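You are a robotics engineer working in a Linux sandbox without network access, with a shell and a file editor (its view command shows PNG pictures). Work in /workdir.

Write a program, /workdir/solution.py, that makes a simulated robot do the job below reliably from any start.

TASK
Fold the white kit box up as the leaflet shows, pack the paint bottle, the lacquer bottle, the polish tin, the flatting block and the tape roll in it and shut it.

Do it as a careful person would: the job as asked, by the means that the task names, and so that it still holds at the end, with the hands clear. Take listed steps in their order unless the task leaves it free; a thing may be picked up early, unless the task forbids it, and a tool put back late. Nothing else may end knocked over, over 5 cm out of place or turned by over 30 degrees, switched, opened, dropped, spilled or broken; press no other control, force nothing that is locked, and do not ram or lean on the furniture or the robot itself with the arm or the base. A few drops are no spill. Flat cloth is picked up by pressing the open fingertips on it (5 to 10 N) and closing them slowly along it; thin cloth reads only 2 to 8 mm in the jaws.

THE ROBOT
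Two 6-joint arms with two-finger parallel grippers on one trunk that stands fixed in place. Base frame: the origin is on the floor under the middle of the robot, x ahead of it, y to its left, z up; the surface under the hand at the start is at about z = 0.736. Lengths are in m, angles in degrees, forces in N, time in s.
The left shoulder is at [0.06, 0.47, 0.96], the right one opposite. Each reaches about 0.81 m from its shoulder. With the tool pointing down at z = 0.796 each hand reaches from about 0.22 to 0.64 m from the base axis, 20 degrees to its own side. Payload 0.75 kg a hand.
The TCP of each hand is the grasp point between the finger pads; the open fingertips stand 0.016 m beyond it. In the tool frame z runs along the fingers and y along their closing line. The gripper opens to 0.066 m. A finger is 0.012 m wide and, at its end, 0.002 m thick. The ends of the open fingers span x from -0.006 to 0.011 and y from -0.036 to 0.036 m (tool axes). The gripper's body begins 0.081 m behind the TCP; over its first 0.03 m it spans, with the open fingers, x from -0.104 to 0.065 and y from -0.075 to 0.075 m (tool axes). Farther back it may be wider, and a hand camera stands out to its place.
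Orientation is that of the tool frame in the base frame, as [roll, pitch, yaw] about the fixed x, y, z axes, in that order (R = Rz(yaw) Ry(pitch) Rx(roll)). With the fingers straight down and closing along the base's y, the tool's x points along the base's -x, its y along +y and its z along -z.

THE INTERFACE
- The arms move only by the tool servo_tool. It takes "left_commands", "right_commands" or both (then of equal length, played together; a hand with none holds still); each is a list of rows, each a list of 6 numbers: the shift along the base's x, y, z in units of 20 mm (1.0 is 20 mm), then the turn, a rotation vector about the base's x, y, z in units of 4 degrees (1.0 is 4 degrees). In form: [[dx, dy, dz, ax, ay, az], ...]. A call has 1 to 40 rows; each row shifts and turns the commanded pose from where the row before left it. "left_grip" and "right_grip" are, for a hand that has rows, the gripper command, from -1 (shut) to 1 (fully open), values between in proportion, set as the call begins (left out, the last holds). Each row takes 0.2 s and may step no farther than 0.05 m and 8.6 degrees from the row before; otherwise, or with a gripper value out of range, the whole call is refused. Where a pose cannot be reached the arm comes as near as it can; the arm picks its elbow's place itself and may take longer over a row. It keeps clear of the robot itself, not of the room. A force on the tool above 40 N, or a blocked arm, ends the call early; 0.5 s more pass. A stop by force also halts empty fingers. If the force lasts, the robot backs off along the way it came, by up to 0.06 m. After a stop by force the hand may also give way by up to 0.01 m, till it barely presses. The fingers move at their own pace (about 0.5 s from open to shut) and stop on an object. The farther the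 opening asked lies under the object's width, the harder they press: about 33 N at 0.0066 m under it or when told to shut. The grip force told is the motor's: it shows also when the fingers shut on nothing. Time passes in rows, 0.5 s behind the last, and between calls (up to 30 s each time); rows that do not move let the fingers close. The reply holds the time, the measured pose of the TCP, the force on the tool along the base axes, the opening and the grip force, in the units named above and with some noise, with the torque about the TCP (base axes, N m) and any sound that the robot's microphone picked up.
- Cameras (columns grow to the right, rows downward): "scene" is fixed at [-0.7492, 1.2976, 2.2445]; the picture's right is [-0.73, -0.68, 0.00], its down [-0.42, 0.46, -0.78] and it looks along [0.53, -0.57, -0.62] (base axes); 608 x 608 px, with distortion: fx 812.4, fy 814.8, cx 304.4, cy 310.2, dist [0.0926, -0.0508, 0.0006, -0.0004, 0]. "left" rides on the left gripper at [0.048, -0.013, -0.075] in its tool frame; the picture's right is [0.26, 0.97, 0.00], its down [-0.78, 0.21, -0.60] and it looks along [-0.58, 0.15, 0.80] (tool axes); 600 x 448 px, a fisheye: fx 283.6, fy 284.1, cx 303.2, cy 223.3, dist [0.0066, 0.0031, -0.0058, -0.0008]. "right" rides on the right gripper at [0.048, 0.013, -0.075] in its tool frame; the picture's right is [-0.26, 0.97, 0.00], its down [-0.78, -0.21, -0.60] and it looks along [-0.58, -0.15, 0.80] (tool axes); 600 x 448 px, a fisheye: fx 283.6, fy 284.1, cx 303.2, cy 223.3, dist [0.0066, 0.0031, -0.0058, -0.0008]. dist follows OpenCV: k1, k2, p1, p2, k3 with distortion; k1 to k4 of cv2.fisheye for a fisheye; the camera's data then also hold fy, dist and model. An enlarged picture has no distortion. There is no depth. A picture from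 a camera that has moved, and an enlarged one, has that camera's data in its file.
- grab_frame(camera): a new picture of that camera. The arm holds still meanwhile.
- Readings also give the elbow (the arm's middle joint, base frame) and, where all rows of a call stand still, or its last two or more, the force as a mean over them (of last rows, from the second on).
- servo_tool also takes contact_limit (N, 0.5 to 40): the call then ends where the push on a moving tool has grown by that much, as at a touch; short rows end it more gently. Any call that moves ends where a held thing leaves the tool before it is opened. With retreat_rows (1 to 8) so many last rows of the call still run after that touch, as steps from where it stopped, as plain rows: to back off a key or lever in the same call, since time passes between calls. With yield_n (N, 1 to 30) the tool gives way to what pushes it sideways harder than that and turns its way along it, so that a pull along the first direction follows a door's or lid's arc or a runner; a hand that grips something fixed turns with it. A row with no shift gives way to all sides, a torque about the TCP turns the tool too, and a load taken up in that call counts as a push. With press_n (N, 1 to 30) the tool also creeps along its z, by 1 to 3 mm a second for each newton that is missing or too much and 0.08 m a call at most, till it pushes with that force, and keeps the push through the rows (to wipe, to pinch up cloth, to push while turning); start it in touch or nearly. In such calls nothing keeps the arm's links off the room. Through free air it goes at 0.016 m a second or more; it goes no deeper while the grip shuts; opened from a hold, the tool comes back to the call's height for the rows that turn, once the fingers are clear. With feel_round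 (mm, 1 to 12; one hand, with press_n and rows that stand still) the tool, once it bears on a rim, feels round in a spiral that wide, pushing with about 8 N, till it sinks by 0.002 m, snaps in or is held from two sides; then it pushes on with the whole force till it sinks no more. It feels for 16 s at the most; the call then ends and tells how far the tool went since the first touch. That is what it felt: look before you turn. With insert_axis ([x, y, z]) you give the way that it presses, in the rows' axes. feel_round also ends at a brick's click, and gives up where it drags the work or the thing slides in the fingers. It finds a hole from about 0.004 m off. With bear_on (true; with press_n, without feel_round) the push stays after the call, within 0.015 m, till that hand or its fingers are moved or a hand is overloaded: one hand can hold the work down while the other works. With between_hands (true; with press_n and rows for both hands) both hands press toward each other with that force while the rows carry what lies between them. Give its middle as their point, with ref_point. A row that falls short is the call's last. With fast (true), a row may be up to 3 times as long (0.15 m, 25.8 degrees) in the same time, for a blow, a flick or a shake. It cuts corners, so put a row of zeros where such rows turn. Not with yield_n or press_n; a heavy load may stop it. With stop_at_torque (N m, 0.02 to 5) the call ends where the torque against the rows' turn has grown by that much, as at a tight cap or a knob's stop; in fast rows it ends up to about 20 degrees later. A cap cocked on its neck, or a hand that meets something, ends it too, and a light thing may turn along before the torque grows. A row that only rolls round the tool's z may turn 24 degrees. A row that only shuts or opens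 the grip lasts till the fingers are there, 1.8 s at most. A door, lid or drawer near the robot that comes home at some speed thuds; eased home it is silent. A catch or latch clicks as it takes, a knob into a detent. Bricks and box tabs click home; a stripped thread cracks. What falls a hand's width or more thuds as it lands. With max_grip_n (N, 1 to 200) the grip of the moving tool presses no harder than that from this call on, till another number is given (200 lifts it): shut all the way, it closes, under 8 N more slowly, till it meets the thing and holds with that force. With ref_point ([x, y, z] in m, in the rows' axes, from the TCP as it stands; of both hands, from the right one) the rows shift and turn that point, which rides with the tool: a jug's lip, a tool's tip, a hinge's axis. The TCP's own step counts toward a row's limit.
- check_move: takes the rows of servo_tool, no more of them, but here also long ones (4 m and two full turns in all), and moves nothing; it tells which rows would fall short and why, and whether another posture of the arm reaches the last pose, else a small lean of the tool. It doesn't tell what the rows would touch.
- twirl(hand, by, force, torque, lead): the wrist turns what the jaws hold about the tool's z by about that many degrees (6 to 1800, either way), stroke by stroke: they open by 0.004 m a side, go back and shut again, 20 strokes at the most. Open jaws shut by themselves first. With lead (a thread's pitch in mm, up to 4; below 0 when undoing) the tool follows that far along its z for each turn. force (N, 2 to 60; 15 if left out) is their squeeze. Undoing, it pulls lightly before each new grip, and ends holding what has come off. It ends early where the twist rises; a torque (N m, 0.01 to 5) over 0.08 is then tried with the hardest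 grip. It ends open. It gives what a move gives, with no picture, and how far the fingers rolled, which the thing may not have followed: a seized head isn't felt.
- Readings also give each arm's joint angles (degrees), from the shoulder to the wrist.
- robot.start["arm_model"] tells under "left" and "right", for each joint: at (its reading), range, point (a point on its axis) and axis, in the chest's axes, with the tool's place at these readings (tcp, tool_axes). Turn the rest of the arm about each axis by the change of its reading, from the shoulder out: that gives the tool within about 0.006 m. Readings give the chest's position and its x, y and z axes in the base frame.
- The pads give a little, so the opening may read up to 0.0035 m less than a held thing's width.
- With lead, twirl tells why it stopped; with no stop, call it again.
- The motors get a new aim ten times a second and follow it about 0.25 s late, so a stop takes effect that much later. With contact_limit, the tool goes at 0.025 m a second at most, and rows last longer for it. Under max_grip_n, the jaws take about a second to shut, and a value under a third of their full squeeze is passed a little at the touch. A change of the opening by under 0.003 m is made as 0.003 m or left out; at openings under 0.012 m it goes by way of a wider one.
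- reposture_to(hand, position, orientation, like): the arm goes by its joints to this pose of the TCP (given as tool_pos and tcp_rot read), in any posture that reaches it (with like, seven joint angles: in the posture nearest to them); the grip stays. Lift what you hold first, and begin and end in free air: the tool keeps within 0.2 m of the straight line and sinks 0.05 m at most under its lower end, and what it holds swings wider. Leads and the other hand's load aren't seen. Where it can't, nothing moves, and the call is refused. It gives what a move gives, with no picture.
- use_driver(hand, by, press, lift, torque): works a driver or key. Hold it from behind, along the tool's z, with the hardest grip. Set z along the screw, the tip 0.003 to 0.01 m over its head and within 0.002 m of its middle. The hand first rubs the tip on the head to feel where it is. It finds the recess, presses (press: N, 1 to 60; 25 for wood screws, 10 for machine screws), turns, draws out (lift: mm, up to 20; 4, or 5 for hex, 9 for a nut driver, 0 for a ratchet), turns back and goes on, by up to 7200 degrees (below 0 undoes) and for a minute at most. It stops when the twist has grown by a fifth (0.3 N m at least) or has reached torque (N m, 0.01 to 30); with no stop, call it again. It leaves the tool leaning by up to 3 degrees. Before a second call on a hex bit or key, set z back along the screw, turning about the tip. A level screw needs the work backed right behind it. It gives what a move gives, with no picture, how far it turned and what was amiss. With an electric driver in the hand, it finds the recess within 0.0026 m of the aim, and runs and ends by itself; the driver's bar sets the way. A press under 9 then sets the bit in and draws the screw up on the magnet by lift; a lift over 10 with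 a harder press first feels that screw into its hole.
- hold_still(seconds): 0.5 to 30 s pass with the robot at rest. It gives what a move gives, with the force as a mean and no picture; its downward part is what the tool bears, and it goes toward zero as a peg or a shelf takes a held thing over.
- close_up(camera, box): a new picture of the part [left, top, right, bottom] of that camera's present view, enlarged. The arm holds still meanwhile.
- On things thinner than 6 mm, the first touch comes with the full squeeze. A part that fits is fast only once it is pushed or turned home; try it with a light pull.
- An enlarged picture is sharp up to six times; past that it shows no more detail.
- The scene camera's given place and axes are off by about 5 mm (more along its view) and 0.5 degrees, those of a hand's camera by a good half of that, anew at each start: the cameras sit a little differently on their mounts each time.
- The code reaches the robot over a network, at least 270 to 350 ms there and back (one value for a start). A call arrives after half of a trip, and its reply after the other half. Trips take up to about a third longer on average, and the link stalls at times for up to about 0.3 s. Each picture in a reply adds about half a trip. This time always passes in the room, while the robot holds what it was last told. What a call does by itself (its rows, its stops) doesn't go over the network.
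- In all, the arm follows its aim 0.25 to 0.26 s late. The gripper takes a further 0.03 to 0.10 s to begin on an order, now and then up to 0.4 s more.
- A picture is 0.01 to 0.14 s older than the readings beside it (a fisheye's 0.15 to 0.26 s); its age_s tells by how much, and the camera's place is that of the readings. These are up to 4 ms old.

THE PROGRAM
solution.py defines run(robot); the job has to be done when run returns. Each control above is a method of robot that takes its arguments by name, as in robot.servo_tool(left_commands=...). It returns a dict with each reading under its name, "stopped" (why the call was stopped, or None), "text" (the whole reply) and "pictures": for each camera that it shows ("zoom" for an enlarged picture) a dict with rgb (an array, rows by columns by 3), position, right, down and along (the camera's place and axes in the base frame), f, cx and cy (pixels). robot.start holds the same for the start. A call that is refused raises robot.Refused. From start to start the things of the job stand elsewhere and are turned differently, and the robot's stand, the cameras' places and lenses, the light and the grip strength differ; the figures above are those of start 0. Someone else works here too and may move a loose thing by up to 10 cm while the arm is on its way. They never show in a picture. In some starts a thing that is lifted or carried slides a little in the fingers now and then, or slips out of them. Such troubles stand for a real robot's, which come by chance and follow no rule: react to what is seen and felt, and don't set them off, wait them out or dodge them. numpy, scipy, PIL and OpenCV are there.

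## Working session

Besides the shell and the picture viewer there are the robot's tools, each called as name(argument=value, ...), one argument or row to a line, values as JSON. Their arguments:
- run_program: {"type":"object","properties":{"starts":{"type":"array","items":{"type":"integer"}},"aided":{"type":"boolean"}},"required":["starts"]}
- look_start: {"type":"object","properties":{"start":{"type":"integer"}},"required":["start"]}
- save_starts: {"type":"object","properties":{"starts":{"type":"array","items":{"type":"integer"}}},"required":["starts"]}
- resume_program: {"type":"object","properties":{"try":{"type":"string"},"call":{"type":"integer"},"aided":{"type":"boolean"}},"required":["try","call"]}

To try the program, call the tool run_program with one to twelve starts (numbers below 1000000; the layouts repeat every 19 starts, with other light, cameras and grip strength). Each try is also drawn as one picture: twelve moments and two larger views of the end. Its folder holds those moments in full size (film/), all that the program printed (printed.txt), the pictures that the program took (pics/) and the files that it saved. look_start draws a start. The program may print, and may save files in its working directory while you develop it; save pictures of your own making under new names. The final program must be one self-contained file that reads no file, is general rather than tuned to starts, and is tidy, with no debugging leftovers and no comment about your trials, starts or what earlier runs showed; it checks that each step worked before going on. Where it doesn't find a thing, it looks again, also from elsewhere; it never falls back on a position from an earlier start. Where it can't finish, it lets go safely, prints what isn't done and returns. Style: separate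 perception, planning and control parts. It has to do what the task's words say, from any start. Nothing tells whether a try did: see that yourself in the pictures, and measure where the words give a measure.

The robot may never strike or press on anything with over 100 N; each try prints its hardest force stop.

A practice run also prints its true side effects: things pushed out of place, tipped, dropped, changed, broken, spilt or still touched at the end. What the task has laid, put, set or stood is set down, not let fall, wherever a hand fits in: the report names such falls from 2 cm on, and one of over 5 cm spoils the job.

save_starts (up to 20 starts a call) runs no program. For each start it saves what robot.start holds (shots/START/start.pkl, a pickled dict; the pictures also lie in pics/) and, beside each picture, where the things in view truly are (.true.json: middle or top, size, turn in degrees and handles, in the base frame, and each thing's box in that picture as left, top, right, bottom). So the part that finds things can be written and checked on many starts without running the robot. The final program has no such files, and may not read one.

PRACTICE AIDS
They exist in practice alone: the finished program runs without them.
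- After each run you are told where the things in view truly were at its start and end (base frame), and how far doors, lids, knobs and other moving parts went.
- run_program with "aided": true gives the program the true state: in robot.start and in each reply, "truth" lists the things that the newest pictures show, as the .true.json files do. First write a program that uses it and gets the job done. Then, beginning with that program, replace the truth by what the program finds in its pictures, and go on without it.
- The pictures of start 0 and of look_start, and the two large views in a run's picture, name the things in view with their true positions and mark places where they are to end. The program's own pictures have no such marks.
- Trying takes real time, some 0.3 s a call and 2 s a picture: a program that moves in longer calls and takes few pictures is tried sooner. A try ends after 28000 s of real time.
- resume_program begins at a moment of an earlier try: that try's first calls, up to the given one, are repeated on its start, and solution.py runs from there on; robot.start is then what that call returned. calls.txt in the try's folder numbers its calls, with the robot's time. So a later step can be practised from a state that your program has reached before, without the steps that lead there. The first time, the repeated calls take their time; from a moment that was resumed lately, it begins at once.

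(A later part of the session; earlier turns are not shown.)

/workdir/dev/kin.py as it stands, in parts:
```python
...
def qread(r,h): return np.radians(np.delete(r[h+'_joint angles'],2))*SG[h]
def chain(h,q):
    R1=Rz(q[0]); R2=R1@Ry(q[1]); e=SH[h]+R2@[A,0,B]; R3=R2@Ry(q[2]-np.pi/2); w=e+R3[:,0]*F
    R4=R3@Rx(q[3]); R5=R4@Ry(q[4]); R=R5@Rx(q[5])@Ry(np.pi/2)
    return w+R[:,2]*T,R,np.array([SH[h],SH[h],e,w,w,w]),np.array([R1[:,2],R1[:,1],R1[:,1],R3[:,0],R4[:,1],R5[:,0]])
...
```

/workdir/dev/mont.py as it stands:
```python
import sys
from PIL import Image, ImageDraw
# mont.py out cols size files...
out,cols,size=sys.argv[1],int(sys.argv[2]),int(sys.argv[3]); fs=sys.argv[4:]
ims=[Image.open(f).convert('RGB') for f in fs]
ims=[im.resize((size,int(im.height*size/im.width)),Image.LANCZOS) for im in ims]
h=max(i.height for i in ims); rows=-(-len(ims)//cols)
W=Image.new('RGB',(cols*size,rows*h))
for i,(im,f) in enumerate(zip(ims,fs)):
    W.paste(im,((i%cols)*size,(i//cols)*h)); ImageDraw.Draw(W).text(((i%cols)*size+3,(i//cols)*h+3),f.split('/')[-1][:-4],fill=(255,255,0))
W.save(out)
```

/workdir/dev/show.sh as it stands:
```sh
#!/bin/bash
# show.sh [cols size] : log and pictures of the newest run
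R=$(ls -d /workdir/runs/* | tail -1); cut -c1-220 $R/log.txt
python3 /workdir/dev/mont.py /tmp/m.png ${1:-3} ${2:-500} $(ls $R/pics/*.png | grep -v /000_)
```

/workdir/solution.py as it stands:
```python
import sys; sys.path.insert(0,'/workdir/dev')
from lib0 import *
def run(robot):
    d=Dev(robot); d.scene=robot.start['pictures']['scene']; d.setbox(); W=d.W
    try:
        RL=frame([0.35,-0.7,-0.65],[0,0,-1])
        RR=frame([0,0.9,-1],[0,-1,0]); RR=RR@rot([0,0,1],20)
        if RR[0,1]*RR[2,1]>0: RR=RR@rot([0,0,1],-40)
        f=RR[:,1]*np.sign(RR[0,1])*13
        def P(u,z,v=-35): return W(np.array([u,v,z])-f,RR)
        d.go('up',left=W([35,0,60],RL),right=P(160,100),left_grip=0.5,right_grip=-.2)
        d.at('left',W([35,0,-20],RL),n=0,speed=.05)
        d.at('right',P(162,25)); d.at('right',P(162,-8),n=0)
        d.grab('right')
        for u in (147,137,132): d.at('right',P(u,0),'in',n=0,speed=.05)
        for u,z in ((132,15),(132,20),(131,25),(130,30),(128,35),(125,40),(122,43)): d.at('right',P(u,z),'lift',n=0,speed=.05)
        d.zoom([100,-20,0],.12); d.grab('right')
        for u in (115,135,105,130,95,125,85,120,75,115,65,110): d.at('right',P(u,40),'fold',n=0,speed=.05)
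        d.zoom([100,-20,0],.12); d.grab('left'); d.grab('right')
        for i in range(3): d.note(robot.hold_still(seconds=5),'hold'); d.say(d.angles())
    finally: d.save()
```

View /tmp/m.png

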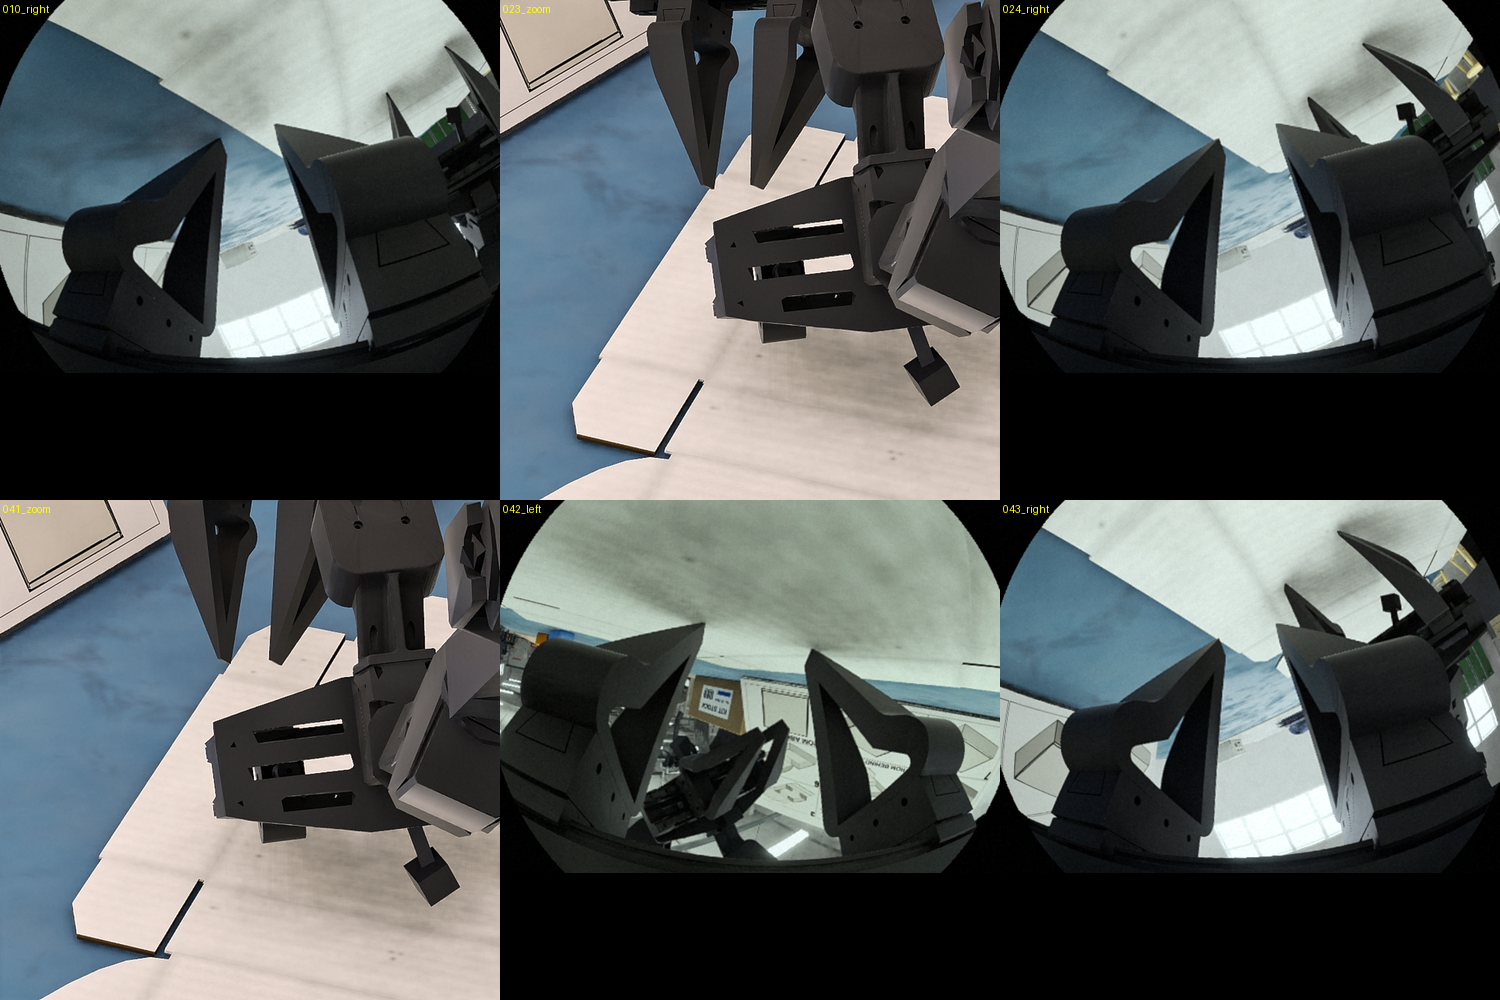

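```bash
cd /workdir; cat > dev/id2.py <<'EOF'
import pickle,sys,numpy as np
sys.path.insert(0,'dev'); import kin
from scipy.spatial.transform import Rotation as Ro
np.set_printoptions(precision=2,suppress=True,linewidth=200)
for run in ('005_start6','005_start15'):
  L=pickle.load(open(f'runs/{run}/log.pkl','rb'))
  for h in('right','left'):
    Q=[];QC=[];TAU=[];G=[];E=[]
    for i,l in enumerate(L):
        r=l['reply']; q=kin.qread(r,h); Rm=Ro.from_euler('xyz',r[h+'_tcp_rot'],degrees=True).as_matrix()
        qc=kin.ik(h,*l['cmd'][h],q); qm=kin.ik(h,np.array(r[h+'_tool_pos']),Rm,q)
        p,R,o,a=kin.chain(h,qm); F=np.array(r.get(h+'_mean force',r[h+'_ft_force']))
        tau=np.cross(a,o[4]-o)@F
        ms=[(0.93,(o[1]+o[2])/2+0.2*(o[2]-o[1]),2),(0.9,(o[2]+o[4])/2+.15*(o[4]-o[2]),3),(0.7,o[4]+R[:,2]*.1,5)]
        g=sum(np.cross(a,c-o)@[0,0,-9.81*m]*(np.arange(6)<n) for m,c,n in ms)
        Q.append(qm);QC.append(qc);TAU.append(tau);G.append(g)
    Q,QC,TAU,G=map(np.array,(Q,QC,TAU,G)); D=Q-QC
    print(run,h)
    Qa=Q.copy()
    for j in (0,1,2):
        X=np.c_[TAU[:,j],G[:,j],np.ones(len(Q))]; c=np.linalg.lstsq(X,D[:,j],rcond=None)[0]
        c2=np.linalg.lstsq(np.diff(X[:,:1],axis=0),np.diff(D[:,j]),rcond=None)[0]
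        print('  j',j,'kp',round(1/c[0]),round(1/c2[0]),'grav deg/Nm',np.degrees(c[1]).round(2),'res',np.degrees(np.std(X@c-D[:,j])).round(2),'tau',np.percentile(TAU[:,j],[3,15,85,97]),'G',G[:,j].mean().round(1))
        if j: Qa[:,j]-=c2[0]*TAU[:,j]
    if h=='right' and run=='005_start15':
      for i in range(0,len(Q)):
        p,R=kin.fk(h,Qa[i]); pc,Rc=L[i]['cmd'][h]
        if i<26 or i%2: print(i,(p-pc)*1e3,np.degrees(Ro.from_matrix(R@Rc.T).as_rotvec()),np.degrees(Qa[i]-QC[i]),np.degrees(QC[i]-QC[max(0,i-(1 if i<26 else 2))]).round())
EOF
python3 dev/id2.py
```

```text
005_start6 right
  j 0 kp 182 176 grav deg/Nm 0.0 res 0.23 tau [-0.76 -0.35  0.28  0.46] G 0.0
  j 1 kp 107 110 grav deg/Nm -0.04 res 0.32 tau [-2.26 -1.9   3.06  3.52] G 8.2
  j 2 kp 191 229 grav deg/Nm 0.24 res 0.61 tau [-1.69 -1.45  1.79  2.18] G 3.7
005_start6 left
  j 0 kp 141 145 grav deg/Nm 0.0 res 0.28 tau [-0.59 -0.22  0.33  0.57] G 0.0
  j 1 kp 107 108 grav deg/Nm 0.09 res 0.41 tau [-2.51 -1.88  3.    3.49] G 8.2
  j 2 kp 188 341 grav deg/Nm -0.01 res 0.61 tau [-1.48 -1.26  1.62  1.78] G 3.8
005_start15 right
  j 0 kp 247 355 grav deg/Nm 0.0 res 0.25 tau [-0.7  -0.25  0.28  0.44] G 0.0
  j 1 kp 119 117 grav deg/Nm 0.09 res 0.32 tau [-2.4  -1.73  2.92  3.49] G 8.2
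  j 2 kp 323 344 grav deg/Nm 0.27 res 0.43 tau [-1.68 -1.48  1.85  2.08] G 3.8
0 [0.03 0.01 0.6 ] [ 0.03 -0.08 -0.  ] [ 0.   -0.07 -0.01  0.    0.    0.  ] [0. 0. 0. 0. 0. 0.]
1 [-2.94 -1.79 -6.09] [-0.48  0.94  0.16] [-0.04  0.26  0.63  0.1   0.17 -0.22] [  8.  13. -11.  -0. -12.   8.]
2 [-1.24 -1.56 -1.94] [-0.34  0.22 -0.24] [ 0.01 -0.07  0.45 -0.2  -0.    0.29] [ 6. -0.  0. -0. -0.  0.]
3 [-3.41  0.1  -4.63] [-0.58  0.53  0.25] [ 0.28  0.1   0.65 -0.25  0.    0.08] [-6.  0. -0. -0.  0.  0.]
4 [-3.03  0.21 -5.86] [-0.62  0.61  0.13] [ 0.28  0.24  0.65 -0.36 -0.07  0.22] [-6. -0.  0.  0. -0. -0.]
5 [-1.98 -1.05 -3.74] [-0.47  0.45 -0.15] [ 0.09  0.11  0.46 -0.23  0.05  0.29] [ 6.  0. -0. -0.  0.  0.]
6 [-2.04 -0.79 -3.88] [-0.32  0.19 -0.03] [ 0.11  0.02  0.72 -0.21 -0.42  0.2 ] [ 0.  6. -0.  0.  0.  0.]
7 [-1.19 -0.99 -1.83] [-0.14  0.13  0.04] [-0.01 -0.13  0.55 -0.05 -0.25 -0.04] [-0. -6.  0. -0. -0. -0.]
8 [-0.16 -0.59 -3.47] [-0.34  0.27 -0.02] [ 0.01  0.25  0.2  -0.17 -0.05  0.04] [ 0. -6.  0. -0. -0.  0.]
9 [-0.96 -0.11 -3.92] [-0.23  0.25 -0.01] [ 0.07  0.2   0.38 -0.09 -0.25  0.1 ] [-0.  6. -0. -0.  0. -0.]
10 [-0.76  0.27 -0.16] [-0.1  -0.12  0.07] [ 0.13 -0.13  0.26 -0.16 -0.18  0.1 ] [ 0.  0.  6.  0. -0. -0.]
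11 [-2.32 -1.56 -3.55] [-0.34  0.33  0.15] [ 0.02 -0.13  0.86 -0.11 -0.27 -0.11] [ 0.  0. -6. -0. -0.  0.]
12 [-1.39 -1.21 -6.35] [-0.43  0.6   0.05] [-0.02  0.26  0.65 -0.06 -0.17 -0.07] [ 0.  0. -6. -0.  0. -0.]
13 [-0.7  -0.2  -3.79] [-0.26  0.25  0.12] [ 0.05  0.24  0.29 -0.1  -0.19 -0.05] [ 0. -0.  6.  0. -0.  0.]
14 [-0.66 -0.78 -3.86] [-0.63  0.1   0.05] [ 0.15  0.23  0.29 -0.53 -0.13  0.19] [ 0.  0. -0.  6.  0.  0.]
15 [-3.24 -0.23 -5.02] [-0.36  0.56 -0.11] [ 0.18  0.05  0.82 -0.08 -0.21  0.31] [-0. -0.  0. -6. -0.  0.]
16 [-3.02  0.62 -4.69] [-0.11  0.44 -0.02] [ 0.19  0.    0.85  0.08 -0.39  0.24] [-0.  0. -0. -6.  0.  0.]
17 [-1.5  -0.5  -3.78] [-0.43  0.05 -0.04] [ 0.18 -0.    0.71 -0.4  -0.45  0.29] [ 0.  0.  0.  6.  0. -0.]
18 [-1.22  0.45 -1.58] [-0.07 -0.15 -0.03] [ 0.17 -0.19  0.63 -0.15 -0.54  0.23] [0. 0. 0. 0. 6. 0.]
19 [-3.34 -0.54 -6.42] [-0.54  0.75 -0.04] [ 0.18  0.24  0.74 -0.14 -0.06  0.25] [ 0. -0. -0. -0. -6.  0.]
20 [-1.69 -1.17 -7.06] [-0.49  0.46 -0.02] [ 0.06  0.28  0.78 -0.24 -0.42  0.13] [ 0.  0.  0. -0. -6.  0.]
21 [-0.03 -0.63 -1.78] [ 0.01 -0.3   0.11] [-0.01 -0.19  0.7  -0.12 -0.77 -0.1 ] [-0.  0.  0.  0.  6. -0.]
22 [-1.02 -1.6  -4.86] [-0.36  0.21 -0.18] [-0.01  0.09  0.75 -0.25 -0.47  0.23] [0. 0. 0. 0. 0. 6.]
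23 [-0.76 -0.68 -3.33] [-0.11  0.15 -0.21] [-0.    0.05  0.55 -0.06 -0.41  0.22] [ 0.  0.  0. -0.  0. -6.]
24 [-1.33 -1.11 -3.34] [-0.2   0.28 -0.27] [-0.    0.01  0.6  -0.08 -0.26  0.29] [ 0.  0.  0.  0.  0. -6.]
25 [-2.08 -1.54 -4.49] [-0.34  0.37  0.18] [-0.   -0.02  0.85 -0.08 -0.34 -0.17] [0. 0. 0. 0. 0. 6.]
27 [ 0.42  1.84 -3.41] [-0.87  0.26  0.38] [ 0.33  0.54 -0.06 -0.55  0.12 -0.23] [  3.  -6. -11. -34.  16.  50.]
29 [ 1.06 -2.61 -1.2 ] [-0.19  1.01 -1.09] [-0.51  0.23  0.08  0.48  0.33  0.71] [  -1.   11.   12.   64.    0. -109.]
31 [1.57 0.47 0.29] [0.03 0.04 0.53] [-0.09  0.17 -0.33  0.03 -0.08 -0.64] [  6. -17.   4. -53.   2.  65.]
33 [-0.79 -1.23 -2.35] [-1.19 -0.02 -0.33] [ 0.27  0.02  0.1  -0.95 -0.07  1.05] [-6.  8.  6. 56. -9. 13.]
35 [-0.06  0.65 -6.91] [-0.53  0.99 -0.23] [ 0.05  0.86 -0.33 -0.03  0.48  0.45] [  2.   0. -21. -18.  -8. -41.]
37 [ 0.1  -0.07 -6.4 ] [-1.16  0.67 -0.6 ] [ 0.31  0.61 -0.32 -1.38  0.37  1.49] [ -2.  -1.   6.  12. -15.  38.]
39 [-3.26  1.2  -1.6 ] [ 0.46  1.07 -0.38] [-0.08  0.22 -0.01  0.86  0.58 -0.26] [-12.  12.   9. -46.  32. -68.]
41 [ 0.99 -0.62 -6.23] [-0.13  1.5   0.12] [-0.33  1.04 -0.83  0.53  1.28  0.01] [  6. -16.  -8.  39. -32.  -1.]
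43 [-2.26 -1.17 -1.18] [-1.14  0.21  0.53] [ 0.37  0.1   0.18 -0.93  0.47  0.13] [  3.  19.   1. -26.  19. 113.]
45 [ 0.18 -3.13 -2.34] [-1.14 -0.07 -0.36] [ 0.09  0.23  0.06 -0.98  0.41  0.7 ] [ 12. -12.   6.   5.  -5. -25.]
47 [-5.01 -0.72 -9.23] [-1.51  0.96 -0.51] [ 0.57  0.32  0.69 -1.59 -0.17  1.83] [-13.   7.  -1.  30. -21.  -7.]
49 [ 0.81 -2.13 -1.9 ] [-1.36 -0.22 -0.11] [ 0.15  0.35 -0.5  -1.06  0.59  0.77] [ 12.   6. -17.  -5.  43.  27.]
51 [-4.84 -1.57 -5.09] [-1.45  0.69 -0.02] [ 0.46  0.29  0.32 -0.86  0.79  0.74] [ -3.  -1.   6. -23. -27.  -3.]
53 [-3.07  0.93 -1.96] [ 1.02  1.4  -0.04] [-0.26  0.06 -0.16  1.45  0.57 -1.15] [ -18.   -5.    8.  -36.   14. -110.]
55 [-1.   -0.35  1.49] [0.66 0.43 0.24] [-0.21 -0.5   0.26  0.61 -0.18 -0.69] [17. -5.  8.  3.  6.  6.]
57 [-1.62 -0.47 -3.79] [-0.08  0.49  0.21] [-0.04  0.23  0.31  0.23 -0.05 -0.34] [-10.  -2.   1.  35. -29.  21.]
59 [-0.06  1.31 -3.29] [-0.    0.45  0.28] [-0.02  0.34 -0.04  0.39 -0.03 -0.29] [ 13.  -5. -20. -19.  16.  37.]
61 [0.42 0.91 0.45] [-0.58 -0.65  0.47] [ 0.39  0.03 -0.08 -0.86 -0.11  0.03] [-2.  8.  4.  9. 12.  9.]
63 [ 3.   -1.06  1.39] [ 0.56 -0.2  -0.45] [-0.46 -0.12 -0.07  0.29 -0.31 -0.09] [  4.  -5.   6.  13.   2. -58.]
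65 [-3.82 -0.11 -7.54] [-1.4   0.9  -0.21] [ 0.48  0.43  0.23 -1.16  0.43  1.14] [-13.  13. -12.  16. -22.  82.]
67 [ 0.03 -0.32 -3.13] [-0.02  0.79  0.14] [-0.23  0.34 -0.19  0.73  0.18 -0.7 ] [ 13. -19.  20. -53.  -2. -48.]
69 [  3.15  -4.19 -11.04] [-1.06  0.91 -0.79] [-0.4   0.74  0.43 -0.45 -0.07  0.52] [ -1.   9. -12.  65.  -3. -30.]
71 [ 0.46 -0.31 -0.65] [-1.13 -0.4   0.04] [ 0.29  0.19 -0.54 -0.93  0.31  0.95] [-0.  7.  8. -3. 30. 68.]
005_start15 left
  j 0 kp 177 184 grav deg/Nm 0.0 res 0.27 tau [-0.46 -0.24  0.31  0.51] G 0.0
  j 1 kp 106 108 grav deg/Nm 0.06 res 0.29 tau [-2.08 -1.72  2.84  3.28] G 8.2
  j 2 kp 197 235 grav deg/Nm 0.44 res 0.45 tau [-1.7  -1.5   1.87  2.13] G 3.8
```

```bash
cd /workdir
mkdir -p src; cat > src/a_base.py <<'EOF'
import cv2
import numpy as np
from scipy.spatial.transform import Rotation

# ============================================================== geometry helpers
# Lengths are in millimetres; poses are 4 x 4 matrices.

X, Y, Z = np.eye(3)
HANDS = ("left", "right")


def unit(v):
    v = np.asarray(v, float)
    return v / np.linalg.norm(v, axis=-1, keepdims=True)


def from_rotvec(v):
    return cv2.Rodrigues(np.asarray(v, float))[0]


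def to_rotvec(m):
    return Rotation.from_matrix(m).as_rotvec()


def turn(axis, degrees):
    return from_rotvec(unit(axis) * np.radians(degrees))


def pose(point=(0, 0, 0), axes=np.eye(3)):
    t = np.eye(4)
    t[:3, :3], t[:3, 3] = axes, point
    return t


def inverse(t):
    return pose(-t[:3, :3].T @ t[:3, 3], t[:3, :3].T)


def apply(t, points):
    return np.asarray(points, float) @ t[:3, :3].T + t[:3, 3]


def about(point, axis, degrees):
    r = turn(axis, degrees)
    return pose(point - r @ point, r)


def gap(a, b):
    """Shift (mm) and rotation vector (rad) that lead from pose a to pose b."""
    return b[:3, 3] - a[:3, 3], to_rotvec(b[:3, :3] @ a[:3, :3].T)


def blend(a, b, share):
    shift, spin = gap(a, b)
    return pose(a[:3, 3] + shift * share, from_rotvec(spin * share) @ a[:3, :3])


def wrap(degrees, period=360.0):
    return (degrees + period / 2) % period - period / 2


# ============================================================== arm model

SHOULDER = {"left": np.array([60.0, 470.0, 960.0]), "right": np.array([60.0, -470.0, 960.0])}
READ_SIGN = {"left": np.array([-1, 1, 1, -1, 1, -1]), "right": np.ones(6)}
JOINT_LOW = np.radians([-175, -104, 2, -175, -105, -175])
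JOINT_HIGH = np.radians([175, 70, 178, 175, 126, 175])
UPPER_ARM = np.array([59.55, 0.0, 300.0])
FOREARM, WRIST_TO_TCP = 300.0, 199.74
TIP = pose((3.0, 0.0, 16.0))  # the point between the fingertips, in the tool frame


def chain(hand, q):
    """The tip's pose, and a point on and the direction of each joint's axis."""
    r1 = from_rotvec(Z * q[0])
    elbow = SHOULDER[hand] + r1 @ from_rotvec(Y * q[1]) @ UPPER_ARM
    r3 = r1 @ from_rotvec(Y * (q[1] + q[2] - np.pi / 2))
    wrist = elbow + r3[:, 0] * FOREARM
    r4 = r3 @ from_rotvec(X * q[3])
    r5 = r4 @ from_rotvec(Y * q[4])
    r = r5 @ from_rotvec(X * q[5]) @ turn(Y, 90)
    points = np.array([SHOULDER[hand], SHOULDER[hand], elbow, wrist, wrist, wrist])
    axes = np.array([Z, r1[:, 1], r1[:, 1], r3[:, 0], r4[:, 1], r5[:, 0]])
    return pose(wrist + r[:, 2] * WRIST_TO_TCP, r) @ TIP, points, axes


def forward(hand, q):
    return chain(hand, q)[0]


def wrist_of(tip):
    return apply(tip, -TIP[:3, 3] - Z * WRIST_TO_TCP)


def joints_for(hand, tip):
    """Joint angles for a tip pose (elbow up, wrist bent down); stretched if it is too far."""
    w = wrist_of(tip) - SHOULDER[hand]
    heading, reach, span = np.arctan2(w[1], w[0]), np.hypot(w[0], w[1]), np.linalg.norm(w)
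    upper = np.linalg.norm(UPPER_ARM)
    rise = np.arctan2(w[2], reach) + np.arccos(min(1.0, (upper**2 + span**2 - FOREARM**2) / (2 * upper * span)))
    shoulder = np.pi / 2 - rise - np.arctan2(UPPER_ARM[0], UPPER_ARM[2])
    pitch = np.arctan2(upper * np.sin(rise) - w[2], reach - upper * np.cos(rise))
    m = (from_rotvec(Z * heading) @ from_rotvec(Y * pitch)).T @ tip[:3, :3] @ turn(Y, -90)
    return np.array([heading, shoulder, pitch - shoulder + np.pi / 2, np.arctan2(m[1, 0], -m[2, 0]),
                     np.arccos(np.clip(m[0, 0], -1, 1)), np.arctan2(m[0, 1], m[0, 2])])


def aim(along, under):
    """Tool axes with the fingers along one direction and the camera's side toward another."""
    z = unit(along)
    x = unit(under - z * np.dot(under, z))
    return np.stack([x, np.cross(z, x), z], axis=1)
EOF
cat > src/c_control.py <<'EOF'


# ============================================================== control

FULL_OPEN = 66.0
STIFFNESS = np.array([110.0, 227.0])  # shoulder and elbow, N m / rad
LAG_RISING = np.radians([0.2, 0.95, 0.35, 0.2, 0.1, 0.2])  # how far a joint trails its aim
LAG_FALLING = np.radians([0.2, 1.55, 0.42, 0.2, 0.1, 0.2])


class Arm:
    """What is known of one arm: readings, the last command, and how both differ from the truth."""

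    def __init__(self, name, reply):
        self.name = name
        self.read(reply)
        self.command = self.reading.copy()
        self.lead = np.zeros(6)
        self.drift = np.zeros(6)
        self.planned = self.q.copy()
        self.correction = lambda q: np.eye(4)
        self.goal = self.reading.copy()
        self.loaded = False

    def read(self, reply):
        get = lambda key: np.array(reply[f"{self.name}_{key}"], float)
        axes = Rotation.from_euler("xyz", get("tcp_rot"), degrees=True).as_matrix()
        self.reading = pose(get("tool_pos") * 1000, axes) @ TIP
        self.q = joints_for(self.name, self.reading)
        self.force = get("mean force" if f"{self.name}_mean force" in reply else "ft_force")
        self.width = float(get("width")) * 1000

    @property
    def tip(self):
        return self.reading @ self.correction(self.q)

    def solve(self, tip):
        """The joint readings at which the tip truly has this pose."""
        q = joints_for(self.name, tip)
        for _ in range(2):
            q = joints_for(self.name, tip @ inverse(self.correction(q)))
        return q

    def learn_drift(self):
        """In free air, the motors' torque tells where their aim really lies."""
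        _, points, axes = chain(self.name, self.q)
        torque = np.cross(axes, points[4] - points) @ self.force / 1000
        self.lead[1:3] = -torque[1:3] / STIFFNESS
        self.drift = self.q + self.lead - joints_for(self.name, self.command)
        self.planned = self.q.copy()

    def command_for(self, tip):
        """The pose to command so that the tip, held back by friction, arrives at this one."""
        q = self.solve(tip)
        step = q - self.planned
        share = np.clip(np.abs(step) / np.radians(0.1), 0, 1)
        self.lead += share * (np.where(step > 0, LAG_RISING, -LAG_FALLING) - self.lead)
        self.planned = q
        margin = np.radians(0.5)
        return forward(self.name, np.clip(q + self.lead - self.drift, JOINT_LOW + margin, JOINT_HIGH - margin))


class Stopped(Exception):
    """A move was cut short by the robot."""


class Mover:
    """Turns tip poses into servo rows."""

    def __init__(self, robot):
        self.robot = robot
        self.arms = {h: Arm(h, robot.start) for h in HANDS}
        self.heard = []

    def move(self, ways=None, grips=None, speed=120.0, rest=1, **options):
        """Lead each hand through its tip poses, in step with the other one."""
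        ways = {h: w if isinstance(w, list) else [w] for h, w in (ways or {}).items()}
        grips = grips or {}
        hands = [h for h in HANDS if h in ways or h in grips]
        rows = []
        for k in range(max(map(len, ways.values()), default=0)):
            legs = {h: (self.arms[h].goal, w[k]) for h, w in ways.items() if k < len(w)}
            gaps = [gap(*leg) for leg in legs.values()]
            count = int(max(max(np.linalg.norm(s) / (speed * 0.2), np.degrees(np.linalg.norm(r)) / 6.5)
                            for s, r in gaps)) + 1
            for i in range(1, count + 1):
                rows += self.rows_to({h: self.arms[h].command_for(blend(*leg, i / count)) for h, leg in legs.items()})
            for h, leg in legs.items():
                self.arms[h].goal = leg[1]
        rows += [{}] * rest
        for h, width in grips.items():
            options[f"{h}_grip"] = float(np.clip(2 * width / FULL_OPEN - 1, -1, 1))
        for k in range(0, len(rows), 40):
            commands = {f"{h}_commands": [row.get(h, [0.0] * 6) for row in rows[k:k + 40]] for h in hands}
            reply = self.robot.servo_tool(**commands, **options)
            self.take(reply)
            if reply["stopped"]:
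                for h in hands:
                    self.restart(h)
                raise Stopped(reply["stopped"])
        for h in ways:
            if not self.arms[h].loaded:
                self.arms[h].learn_drift()

    def rows_to(self, commands):
        to_tcp = inverse(TIP)
        gaps = {h: gap(self.arms[h].command @ to_tcp, c @ to_tcp) for h, c in commands.items()}
        count = int(max(max(np.linalg.norm(s) / 49, np.degrees(np.linalg.norm(r)) / 8.5) for s, r in gaps.values())) + 1
        for h, c in commands.items():
            self.arms[h].command = c
        return [{h: (np.r_[s / 20, np.degrees(r) / 4] / count).tolist() for h, (s, r) in gaps.items()}] * count

    def take(self, reply):
        for arm in self.arms.values():
            arm.read(reply)

    def restart(self, hand):
        """After a stop, the robot takes its commands from where it stands."""
        arm = self.arms[hand]
        arm.command, arm.goal = arm.reading.copy(), arm.tip
        arm.learn_drift()

    def settle(self, hand, tolerance=1.5, tries=3):
        arm = self.arms[hand]
        for _ in range(tries):
            if np.linalg.norm(gap(arm.tip, arm.goal)[0]) < tolerance:
                break
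            self.move({hand: arm.goal})
EOF
cat > dev/spy.py <<'EOF'
import pickle, numpy as np, time
class Spy:
    """wraps the robot: logs every call"""
    def __init__(s,robot):
        s._r=robot; s.start=robot.start; s.Refused=robot.Refused; s.log=[]; s.truth={}; s.last=robot.start; s.f=open('log.txt','w'); s.n=0; s.t0=time.time()
        s._note('start',{},robot.start)
    def say(s,*a): print(*a,file=s.f,flush=True)
    def _note(s,name,kw,r):
        if 'left_tool_pos' in r: s.last=r
        s.fresh=[t['name'] for t in r.get('truth',[])]
        for t in r.get('truth',[]): s.truth[t['name']]=t
        s.log.append(dict(call=name,kw=kw,reply={k:v for k,v in r.items() if k!='pictures'},last={k:v for k,v in s.last.items() if k not in('pictures','truth','text')},pics=r.get('pictures')))
        extra=[l for l in r['text'].split('\n') if not l.startswith(('left_','right_','left j','right j','chest','time'))]
        if name in('servo_tool','hold_still') and (extra or r['stopped']): s.say('   #',s.n,r['stopped'],extra)
    def __getattr__(s,name):
        def call(**kw):
            r=getattr(s._r,name)(**kw); s.n+=1; s._note(name,kw,r); return r
        return call
    def save(s): pickle.dump(s.log,open('log.pkl','wb'))
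    def angles(s):
        if 'white kit box' not in s.truth: return ''
        b=s.truth['white kit box']
        return ' '.join('%s=%.0f'%(''.join(w[0] for w in n[14:].split()) if n[14:]!='lid' else 'lid',s.truth[n]['now']) for n in sorted(s.fresh) if 'now' in s.truth[n] and abs(s.truth[n]['now'])>=0.5)+' box %s %d %d'%(np.round(np.array(b['centre'])*1000).astype(int).tolist(),b['yaw'],b['tilt'])
    def zoom(s,p,half,c):
        q=np.array(p)/1e3-c['position']; z=q@c['along']
        x=q@c['right']/z*c['f']+c['cx']; y=q@c['down']/z*c['f']+c['cy']; h=min(300,half/1e3/z*c['f'])
        x=np.clip(x,h,607-h); y=np.clip(y,h,607-h)
        return s.close_up(camera='scene',box=[int(x-h),int(y-h),int(x+h),int(y+h)])
EOF
cat > dev/build.sh <<'EOF'
#!/bin/bash
# build.sh experiment.py : parts + experiment -> solution.py ; also dev/core.py
cd /workdir; cat src/[a-y]_*.py > dev/core.py
(cat dev/core.py; echo; echo "import sys; sys.path.insert(0,'/workdir/dev')"; echo "from spy import Spy"; cat $1) > solution.py
python3 -m py_compile solution.py
EOF
chmod +x dev/build.sh; mkdir -p exp; cat > exp/cal.py <<'EOF'
def run(robot):
    d=Spy(robot); m=Mover(d); rng=np.random.default_rng(1)
    b=d.truth['white kit box']; c=np.array(b['centre'])*1e3
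    try:
        park={h:pose([330,s*330,1000],aim(-Z,[-1,s*.4,0])) for h,s in(('left',1),('right',-1))}
        m.move(park,speed=200); d.grab_frame(camera='scene')
        for h,s in(('left',1),('right',-1)):
            n=0
            while n<26:
                az=np.radians(rng.uniform(15,100)); t=np.radians(rng.uniform(0,50)); dr=np.array([np.cos(az),-s*np.sin(az),0])
                R=aim(dr*np.sin(t)-Z*np.cos(t),-dr-Z*.1)@turn(Z,rng.uniform(-60,60))
                T=pose([c[0]+rng.uniform(-60,90),s*rng.uniform(-80,120),c[2]+rng.uniform(40,170)],R)
                q=joints_for(h,T)
                if np.degrees(q[1])>60 or np.degrees(q[4])<15: continue
                n+=1
                m.move({h:T},speed=150); e0=gap(T,m.arms[h].tip)[0]
                m.move({h:T}); e1=gap(T,m.arms[h].tip)[0]
                d.say(h,e0.round(1),e1.round(1))
                d.grab_frame(camera=h)
            m.move({h:park[h]},speed=200)
    finally: d.save()
EOF
dev/build.sh exp/cal.py
```

```text
(no output)
```

run_program(
  starts=[6,12],
  aided=true,
)

```text
start 6: the program ran to its end; ended at 254 s after 160 calls; force stops 0; side effects: none; picture: runs/008_start6/film.png
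truly, at the start (base frame, m): white kit box middle [0.39, -0.05, 0.742], turned 0.0 degrees; paint bottle middle [0.35, -0.336, 0.751], turned -85.0 degrees; white kit box inside top [0.39, -0.049, 0.743], turned 0.0 degrees; lacquer bottle middle [0.384, -0.455, 0.751], turned -91.0 degrees; polish tin middle [0.49, -0.34, 0.75], turned 131.0 degrees; flatting block middle [0.283, 0.336, 0.75], turned -37.0 degrees; tape roll middle [0.444, 0.369, 0.749], turned 100.0 degrees; white kit box back wall middle [0.39, 0.062, 0.742], turned to -0.0 degrees (shut 90.0, open 0.0); white kit box left back ear middle [0.268, 0.062, 0.742], turned to 0.0 degrees (shut 90.0, open 0.0); white kit box lid middle [0.39, 0.169, 0.742], turned to 0.0 degrees (shut 90.0, open 0.0); white kit box left lid wing middle [0.279, 0.172, 0.742], turned to 0.0 degrees (shut 90.0, open 0.0); white kit box left side middle [0.268, -0.05, 0.742], turned to 0.0 degrees (shut 90.0, open 0.0); white kit box right back ear middle [0.512, 0.061, 0.742], turned to 0.0 degrees (shut 90.0, open 0.0); white kit box right lid wing middle [0.502, 0.172, 0.742], turned to 0.0 degrees (shut 90.0, open 0.0); white kit box left front ear middle [0.268, -0.163, 0.742], turned to -0.0 degrees (shut 90.0, open 0.0); white kit box right side middle [0.512, -0.05, 0.742], turned to 0.0 degrees (shut 90.0, open 0.0)
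truly, at the end (base frame, m): white kit box middle [0.39, -0.05, 0.742], turned 0.0 degrees; paint bottle middle [0.35, -0.336, 0.751], turned -85.0 degrees; white kit box inside top [0.39, -0.049, 0.743], turned 0.0 degrees; lacquer bottle middle [0.384, -0.455, 0.751], turned -91.0 degrees; polish tin middle [0.49, -0.34, 0.75], turned 131.0 degrees; flatting block middle [0.283, 0.336, 0.75], turned -37.0 degrees; tape roll middle [0.444, 0.369, 0.749], turned 100.0 degrees; white kit box lid flap middle [0.39, 0.271, 0.742], turned to 0.0 degrees (shut 90.0, open 0.0); white kit box inner wall middle [0.39, -0.22, 0.742], turned to -0.0 degrees (shut 90.0, open 0.0); white kit box wall top middle [0.39, -0.191, 0.742], turned to -0.0 degrees (shut 90.0, open 0.0); white kit box lid middle [0.39, 0.169, 0.742], turned to 0.0 degrees (shut 90.0, open 0.0); white kit box left lid wing middle [0.279, 0.172, 0.742], turned to 0.0 degrees (shut 90.0, open 0.0); white kit box front wall middle [0.39, -0.163, 0.742], turned to -0.0 degrees (shut 90.0, open 0.0); white kit box left front ear middle [0.268, -0.163, 0.742], turned to -0.0 degrees (shut 90.0, open 0.0); white kit box right lid wing middle [0.502, 0.172, 0.742], turned to 0.0 degrees (shut 90.0, open 0.0); white kit box right front ear middle [0.512, -0.163, 0.742], turned to -0.0 degrees (shut 90.0, open 0.0)
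truly, parts that move: white kit box back wall turns from 90 (shut) to 0 (open) degrees: -0 at the start, -0 to -0 on the way, -0 at the end; white kit box left back ear turns from 90 (shut) to 0 (open) degrees: 0 at the start, 0 to 0 on the way, 0 at the end; white kit box lid turns from 90 (shut) to 0 (open) degrees: 0 at the start, 0 to 0 on the way, 0 at the end; white kit box left lid wing turns from 90 (shut) to 0 (open) degrees: 0 at the start, 0 to 0 on the way, 0 at the end; white kit box left side turns from 90 (shut) to 0 (open) degrees: 0 at the start, 0 to 0 on the way, 0 at the end; white kit box right back ear turns from 90 (shut) to 0 (open) degrees: 0 at the start, 0 to 0 on the way, 0 at the end; white kit box right lid wing turns from 90 (shut) to 0 (open) degrees: 0 at the start, 0 to 0 on the way, 0 at the end; white kit box left front ear turns from 90 (shut) to 0 (open) degrees: -0 at the start, -0 to -0 on the way, -0 at the end

start 12: the program crashed; ended at 166 s after 97 calls; force stops 0; side effects: none; picture: runs/008_start12/film.png
truly, at the start (base frame, m): white kit box middle [0.418, -0.044, 0.738], turned -10.0 degrees; paint bottle middle [0.29, -0.341, 0.747], turned 27.0 degrees; white kit box inside top [0.419, -0.043, 0.739], turned -10.0 degrees; lacquer bottle middle [0.363, -0.437, 0.747], turned 12.0 degrees; polish tin middle [0.503, -0.291, 0.746], turned -26.0 degrees; flatting block middle [0.389, 0.406, 0.746], turned 123.0 degrees; tape roll middle [0.569, 0.441, 0.745], turned 59.0 degrees; white kit box left back ear middle [0.318, 0.087, 0.738], turned to 0.0 degrees (shut 90.0, open 0.0); white kit box back wall middle [0.438, 0.066, 0.738], turned to -0.0 degrees (shut 90.0, open 0.0);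 white kit box left lid wing middle [0.348, 0.195, 0.738], turned to 0.0 degrees (shut 90.0, open 0.0); white kit box left side middle [0.298, -0.022, 0.738], turned to 0.0 degrees (shut 90.0, open 0.0); white kit box lid middle [0.458, 0.171, 0.738], turned to 0.0 degrees (shut 90.0, open 0.0); white kit box left front ear middle [0.278, -0.133, 0.738], turned to -0.0 degrees (shut 90.0, open 0.0); white kit box front wall middle [0.398, -0.155, 0.738], turned to -0.0 degrees (shut 90.0, open 0.0); white kit box wall top middle [0.393, -0.183, 0.738], turned to -0.0 degrees (shut 90.0, open 0.0); white kit box inner wall middle [0.388, -0.211, 0.738], turned to -0.0 degrees (shut 90.0, open 0.0)
truly, at the end (base frame, m): white kit box middle [0.418, -0.044, 0.738], turned -10.0 degrees; paint bottle middle [0.29, -0.341, 0.747], turned 27.0 degrees; white kit box inside top [0.419, -0.043, 0.739], turned -10.0 degrees; lacquer bottle middle [0.363, -0.437, 0.747], turned 12.0 degrees; polish tin middle [0.503, -0.291, 0.746], turned -26.0 degrees; flatting block middle [0.389, 0.406, 0.746], turned 123.0 degrees; tape roll middle [0.569, 0.441, 0.745], turned 59.0 degrees; white kit box right front ear middle [0.518, -0.177, 0.738], turned to -0.0 degrees (shut 90.0, open 0.0); white kit box inner wall middle [0.388, -0.211, 0.738], turned to -0.0 degrees (shut 90.0, open 0.0); white kit box wall top middle [0.393, -0.183, 0.738], turned to -0.0 degrees (shut 90.0, open 0.0); white kit box front wall middle [0.398, -0.155, 0.738], turned to -0.0 degrees (shut 90.0, open 0.0); white kit box right side middle [0.538, -0.066, 0.738], turned to 0.0 degrees (shut 90.0, open 0.0); white kit box left front ear middle [0.278, -0.133, 0.738], turned to -0.0 degrees (shut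 90.0, open 0.0); white kit box left lid wing middle [0.348, 0.195, 0.738], turned to 0.0 degrees (shut 90.0, open 0.0); white kit box lid flap middle [0.476, 0.272, 0.738], turned to 0.0 degrees (shut 90.0, open 0.0); white kit box right back ear middle [0.558, 0.044, 0.738], turned to 0.0 degrees (shut 90.0, open 0.0)
truly, parts that move: white kit box left back ear turns from 90 (shut) to 0 (open) degrees: 0 at the start, 0 to 0 on the way, 0 at the end; white kit box back wall turns from 90 (shut) to 0 (open) degrees: -0 at the start, -0 to -0 on the way, -0 at the end; white kit box left lid wing turns from 90 (shut) to 0 (open) degrees: 0 at the start, 0 to 0 on the way, 0 at the end; white kit box left side turns from 90 (shut) to 0 (open) degrees: 0 at the start, 0 to 0 on the way, 0 at the end; white kit box lid turns from 90 (shut) to 0 (open) degrees: 0 at the start, 0 to 0 on the way, 0 at the end; white kit box left front ear turns from 90 (shut) to 0 (open) degrees: -0 at the start, -0 to -0 on the way, -0 at the end; white kit box front wall turns from 90 (shut) to 0 (open) degrees: -0 at the start, -0 to -0 on the way, -0 at the end; white kit box wall top turns from 90 (shut) to 0 (open) degrees: -0 at the start, -0 to -0 on the way, -0 at the end
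Traceback (most recent call last):
  File "solution.py", line 259, in run
    m.move({h:T},speed=150); e0=gap(T,m.arms[h].tip)[0]
    ~~~~~~^^^^^^^^^^^^^^^^^
  File "solution.py", line 212, in move
    raise Stopped(reply["stopped"])
<run_path>.Stopped: stopped in row 16 (right hand): the arm was blocked (hand on something outside); the commanded pose is now the measured one
```

```bash
cd /workdir; head -14 runs/008_start6/log.txt; ls -la --time-style=full-iso runs/008_*/log.pkl runs/008_*/solution.py;  python3 dev/mont.py /tmp/m.png 5 360 $(ls runs/008_start12/pics/*.png | tail -n +5 | awk 'NR%3==0' | head -15)
```

```text
left [-3.7  4.5 -9. ] [-0.3 -1.1  2.2]
left [-8.  -4.2 -0.7] [1.1 0.5 0.7]
left [-2.6  0.1  4. ] [-1.7 -0.9 -0.1]
left [ 0.7  2.9 -4.2] [-1.7 -2.2 -1.8]
left [ 2.5 -2.1  0.9] [ 0.8 -0.8  0.1]
left [-3.9  0.4  4.4] [-1.3  1.2 -2.3]
left [-1.7 -0.4 -1.7] [-0.8  0.3 -0.4]
left [-7.1 -4.3 -0.2] [1.7 0.7 2.1]
left [-0.3  2.7  0.5] [-0.7  0.   0.2]
left [ 3.8 -2.7  5.9] [ 0.2 -1.5  1.1]
left [-3.2 -1.9 -3.8] [ 2.3  0.  -2. ]
left [ 0.6  6.2 -0. ] [-3.1  3.2 -3.7]
left [-3.7  6.8 -3.4] [-1.   1.8 -2.8]
left [-19.2 -12.9  -6.2] [-0.4 -0.1 -4.5]
-rw-r--r-- 1 agent agent 29311706 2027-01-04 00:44:31.138053961 +0000 runs/008_start12/log.pkl
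-rw-r--r-- 1 agent agent    10274 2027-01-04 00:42:40.360807789 +0000 runs/008_start12/solution.py
-rw-r--r-- 1 agent agent 46545649 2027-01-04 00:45:27.062055376 +0000 runs/008_start6/log.pkl
-rw-r--r-- 1 agent agent    10274 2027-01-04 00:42:40.772675706 +0000 runs/008_start6/solution.py
```

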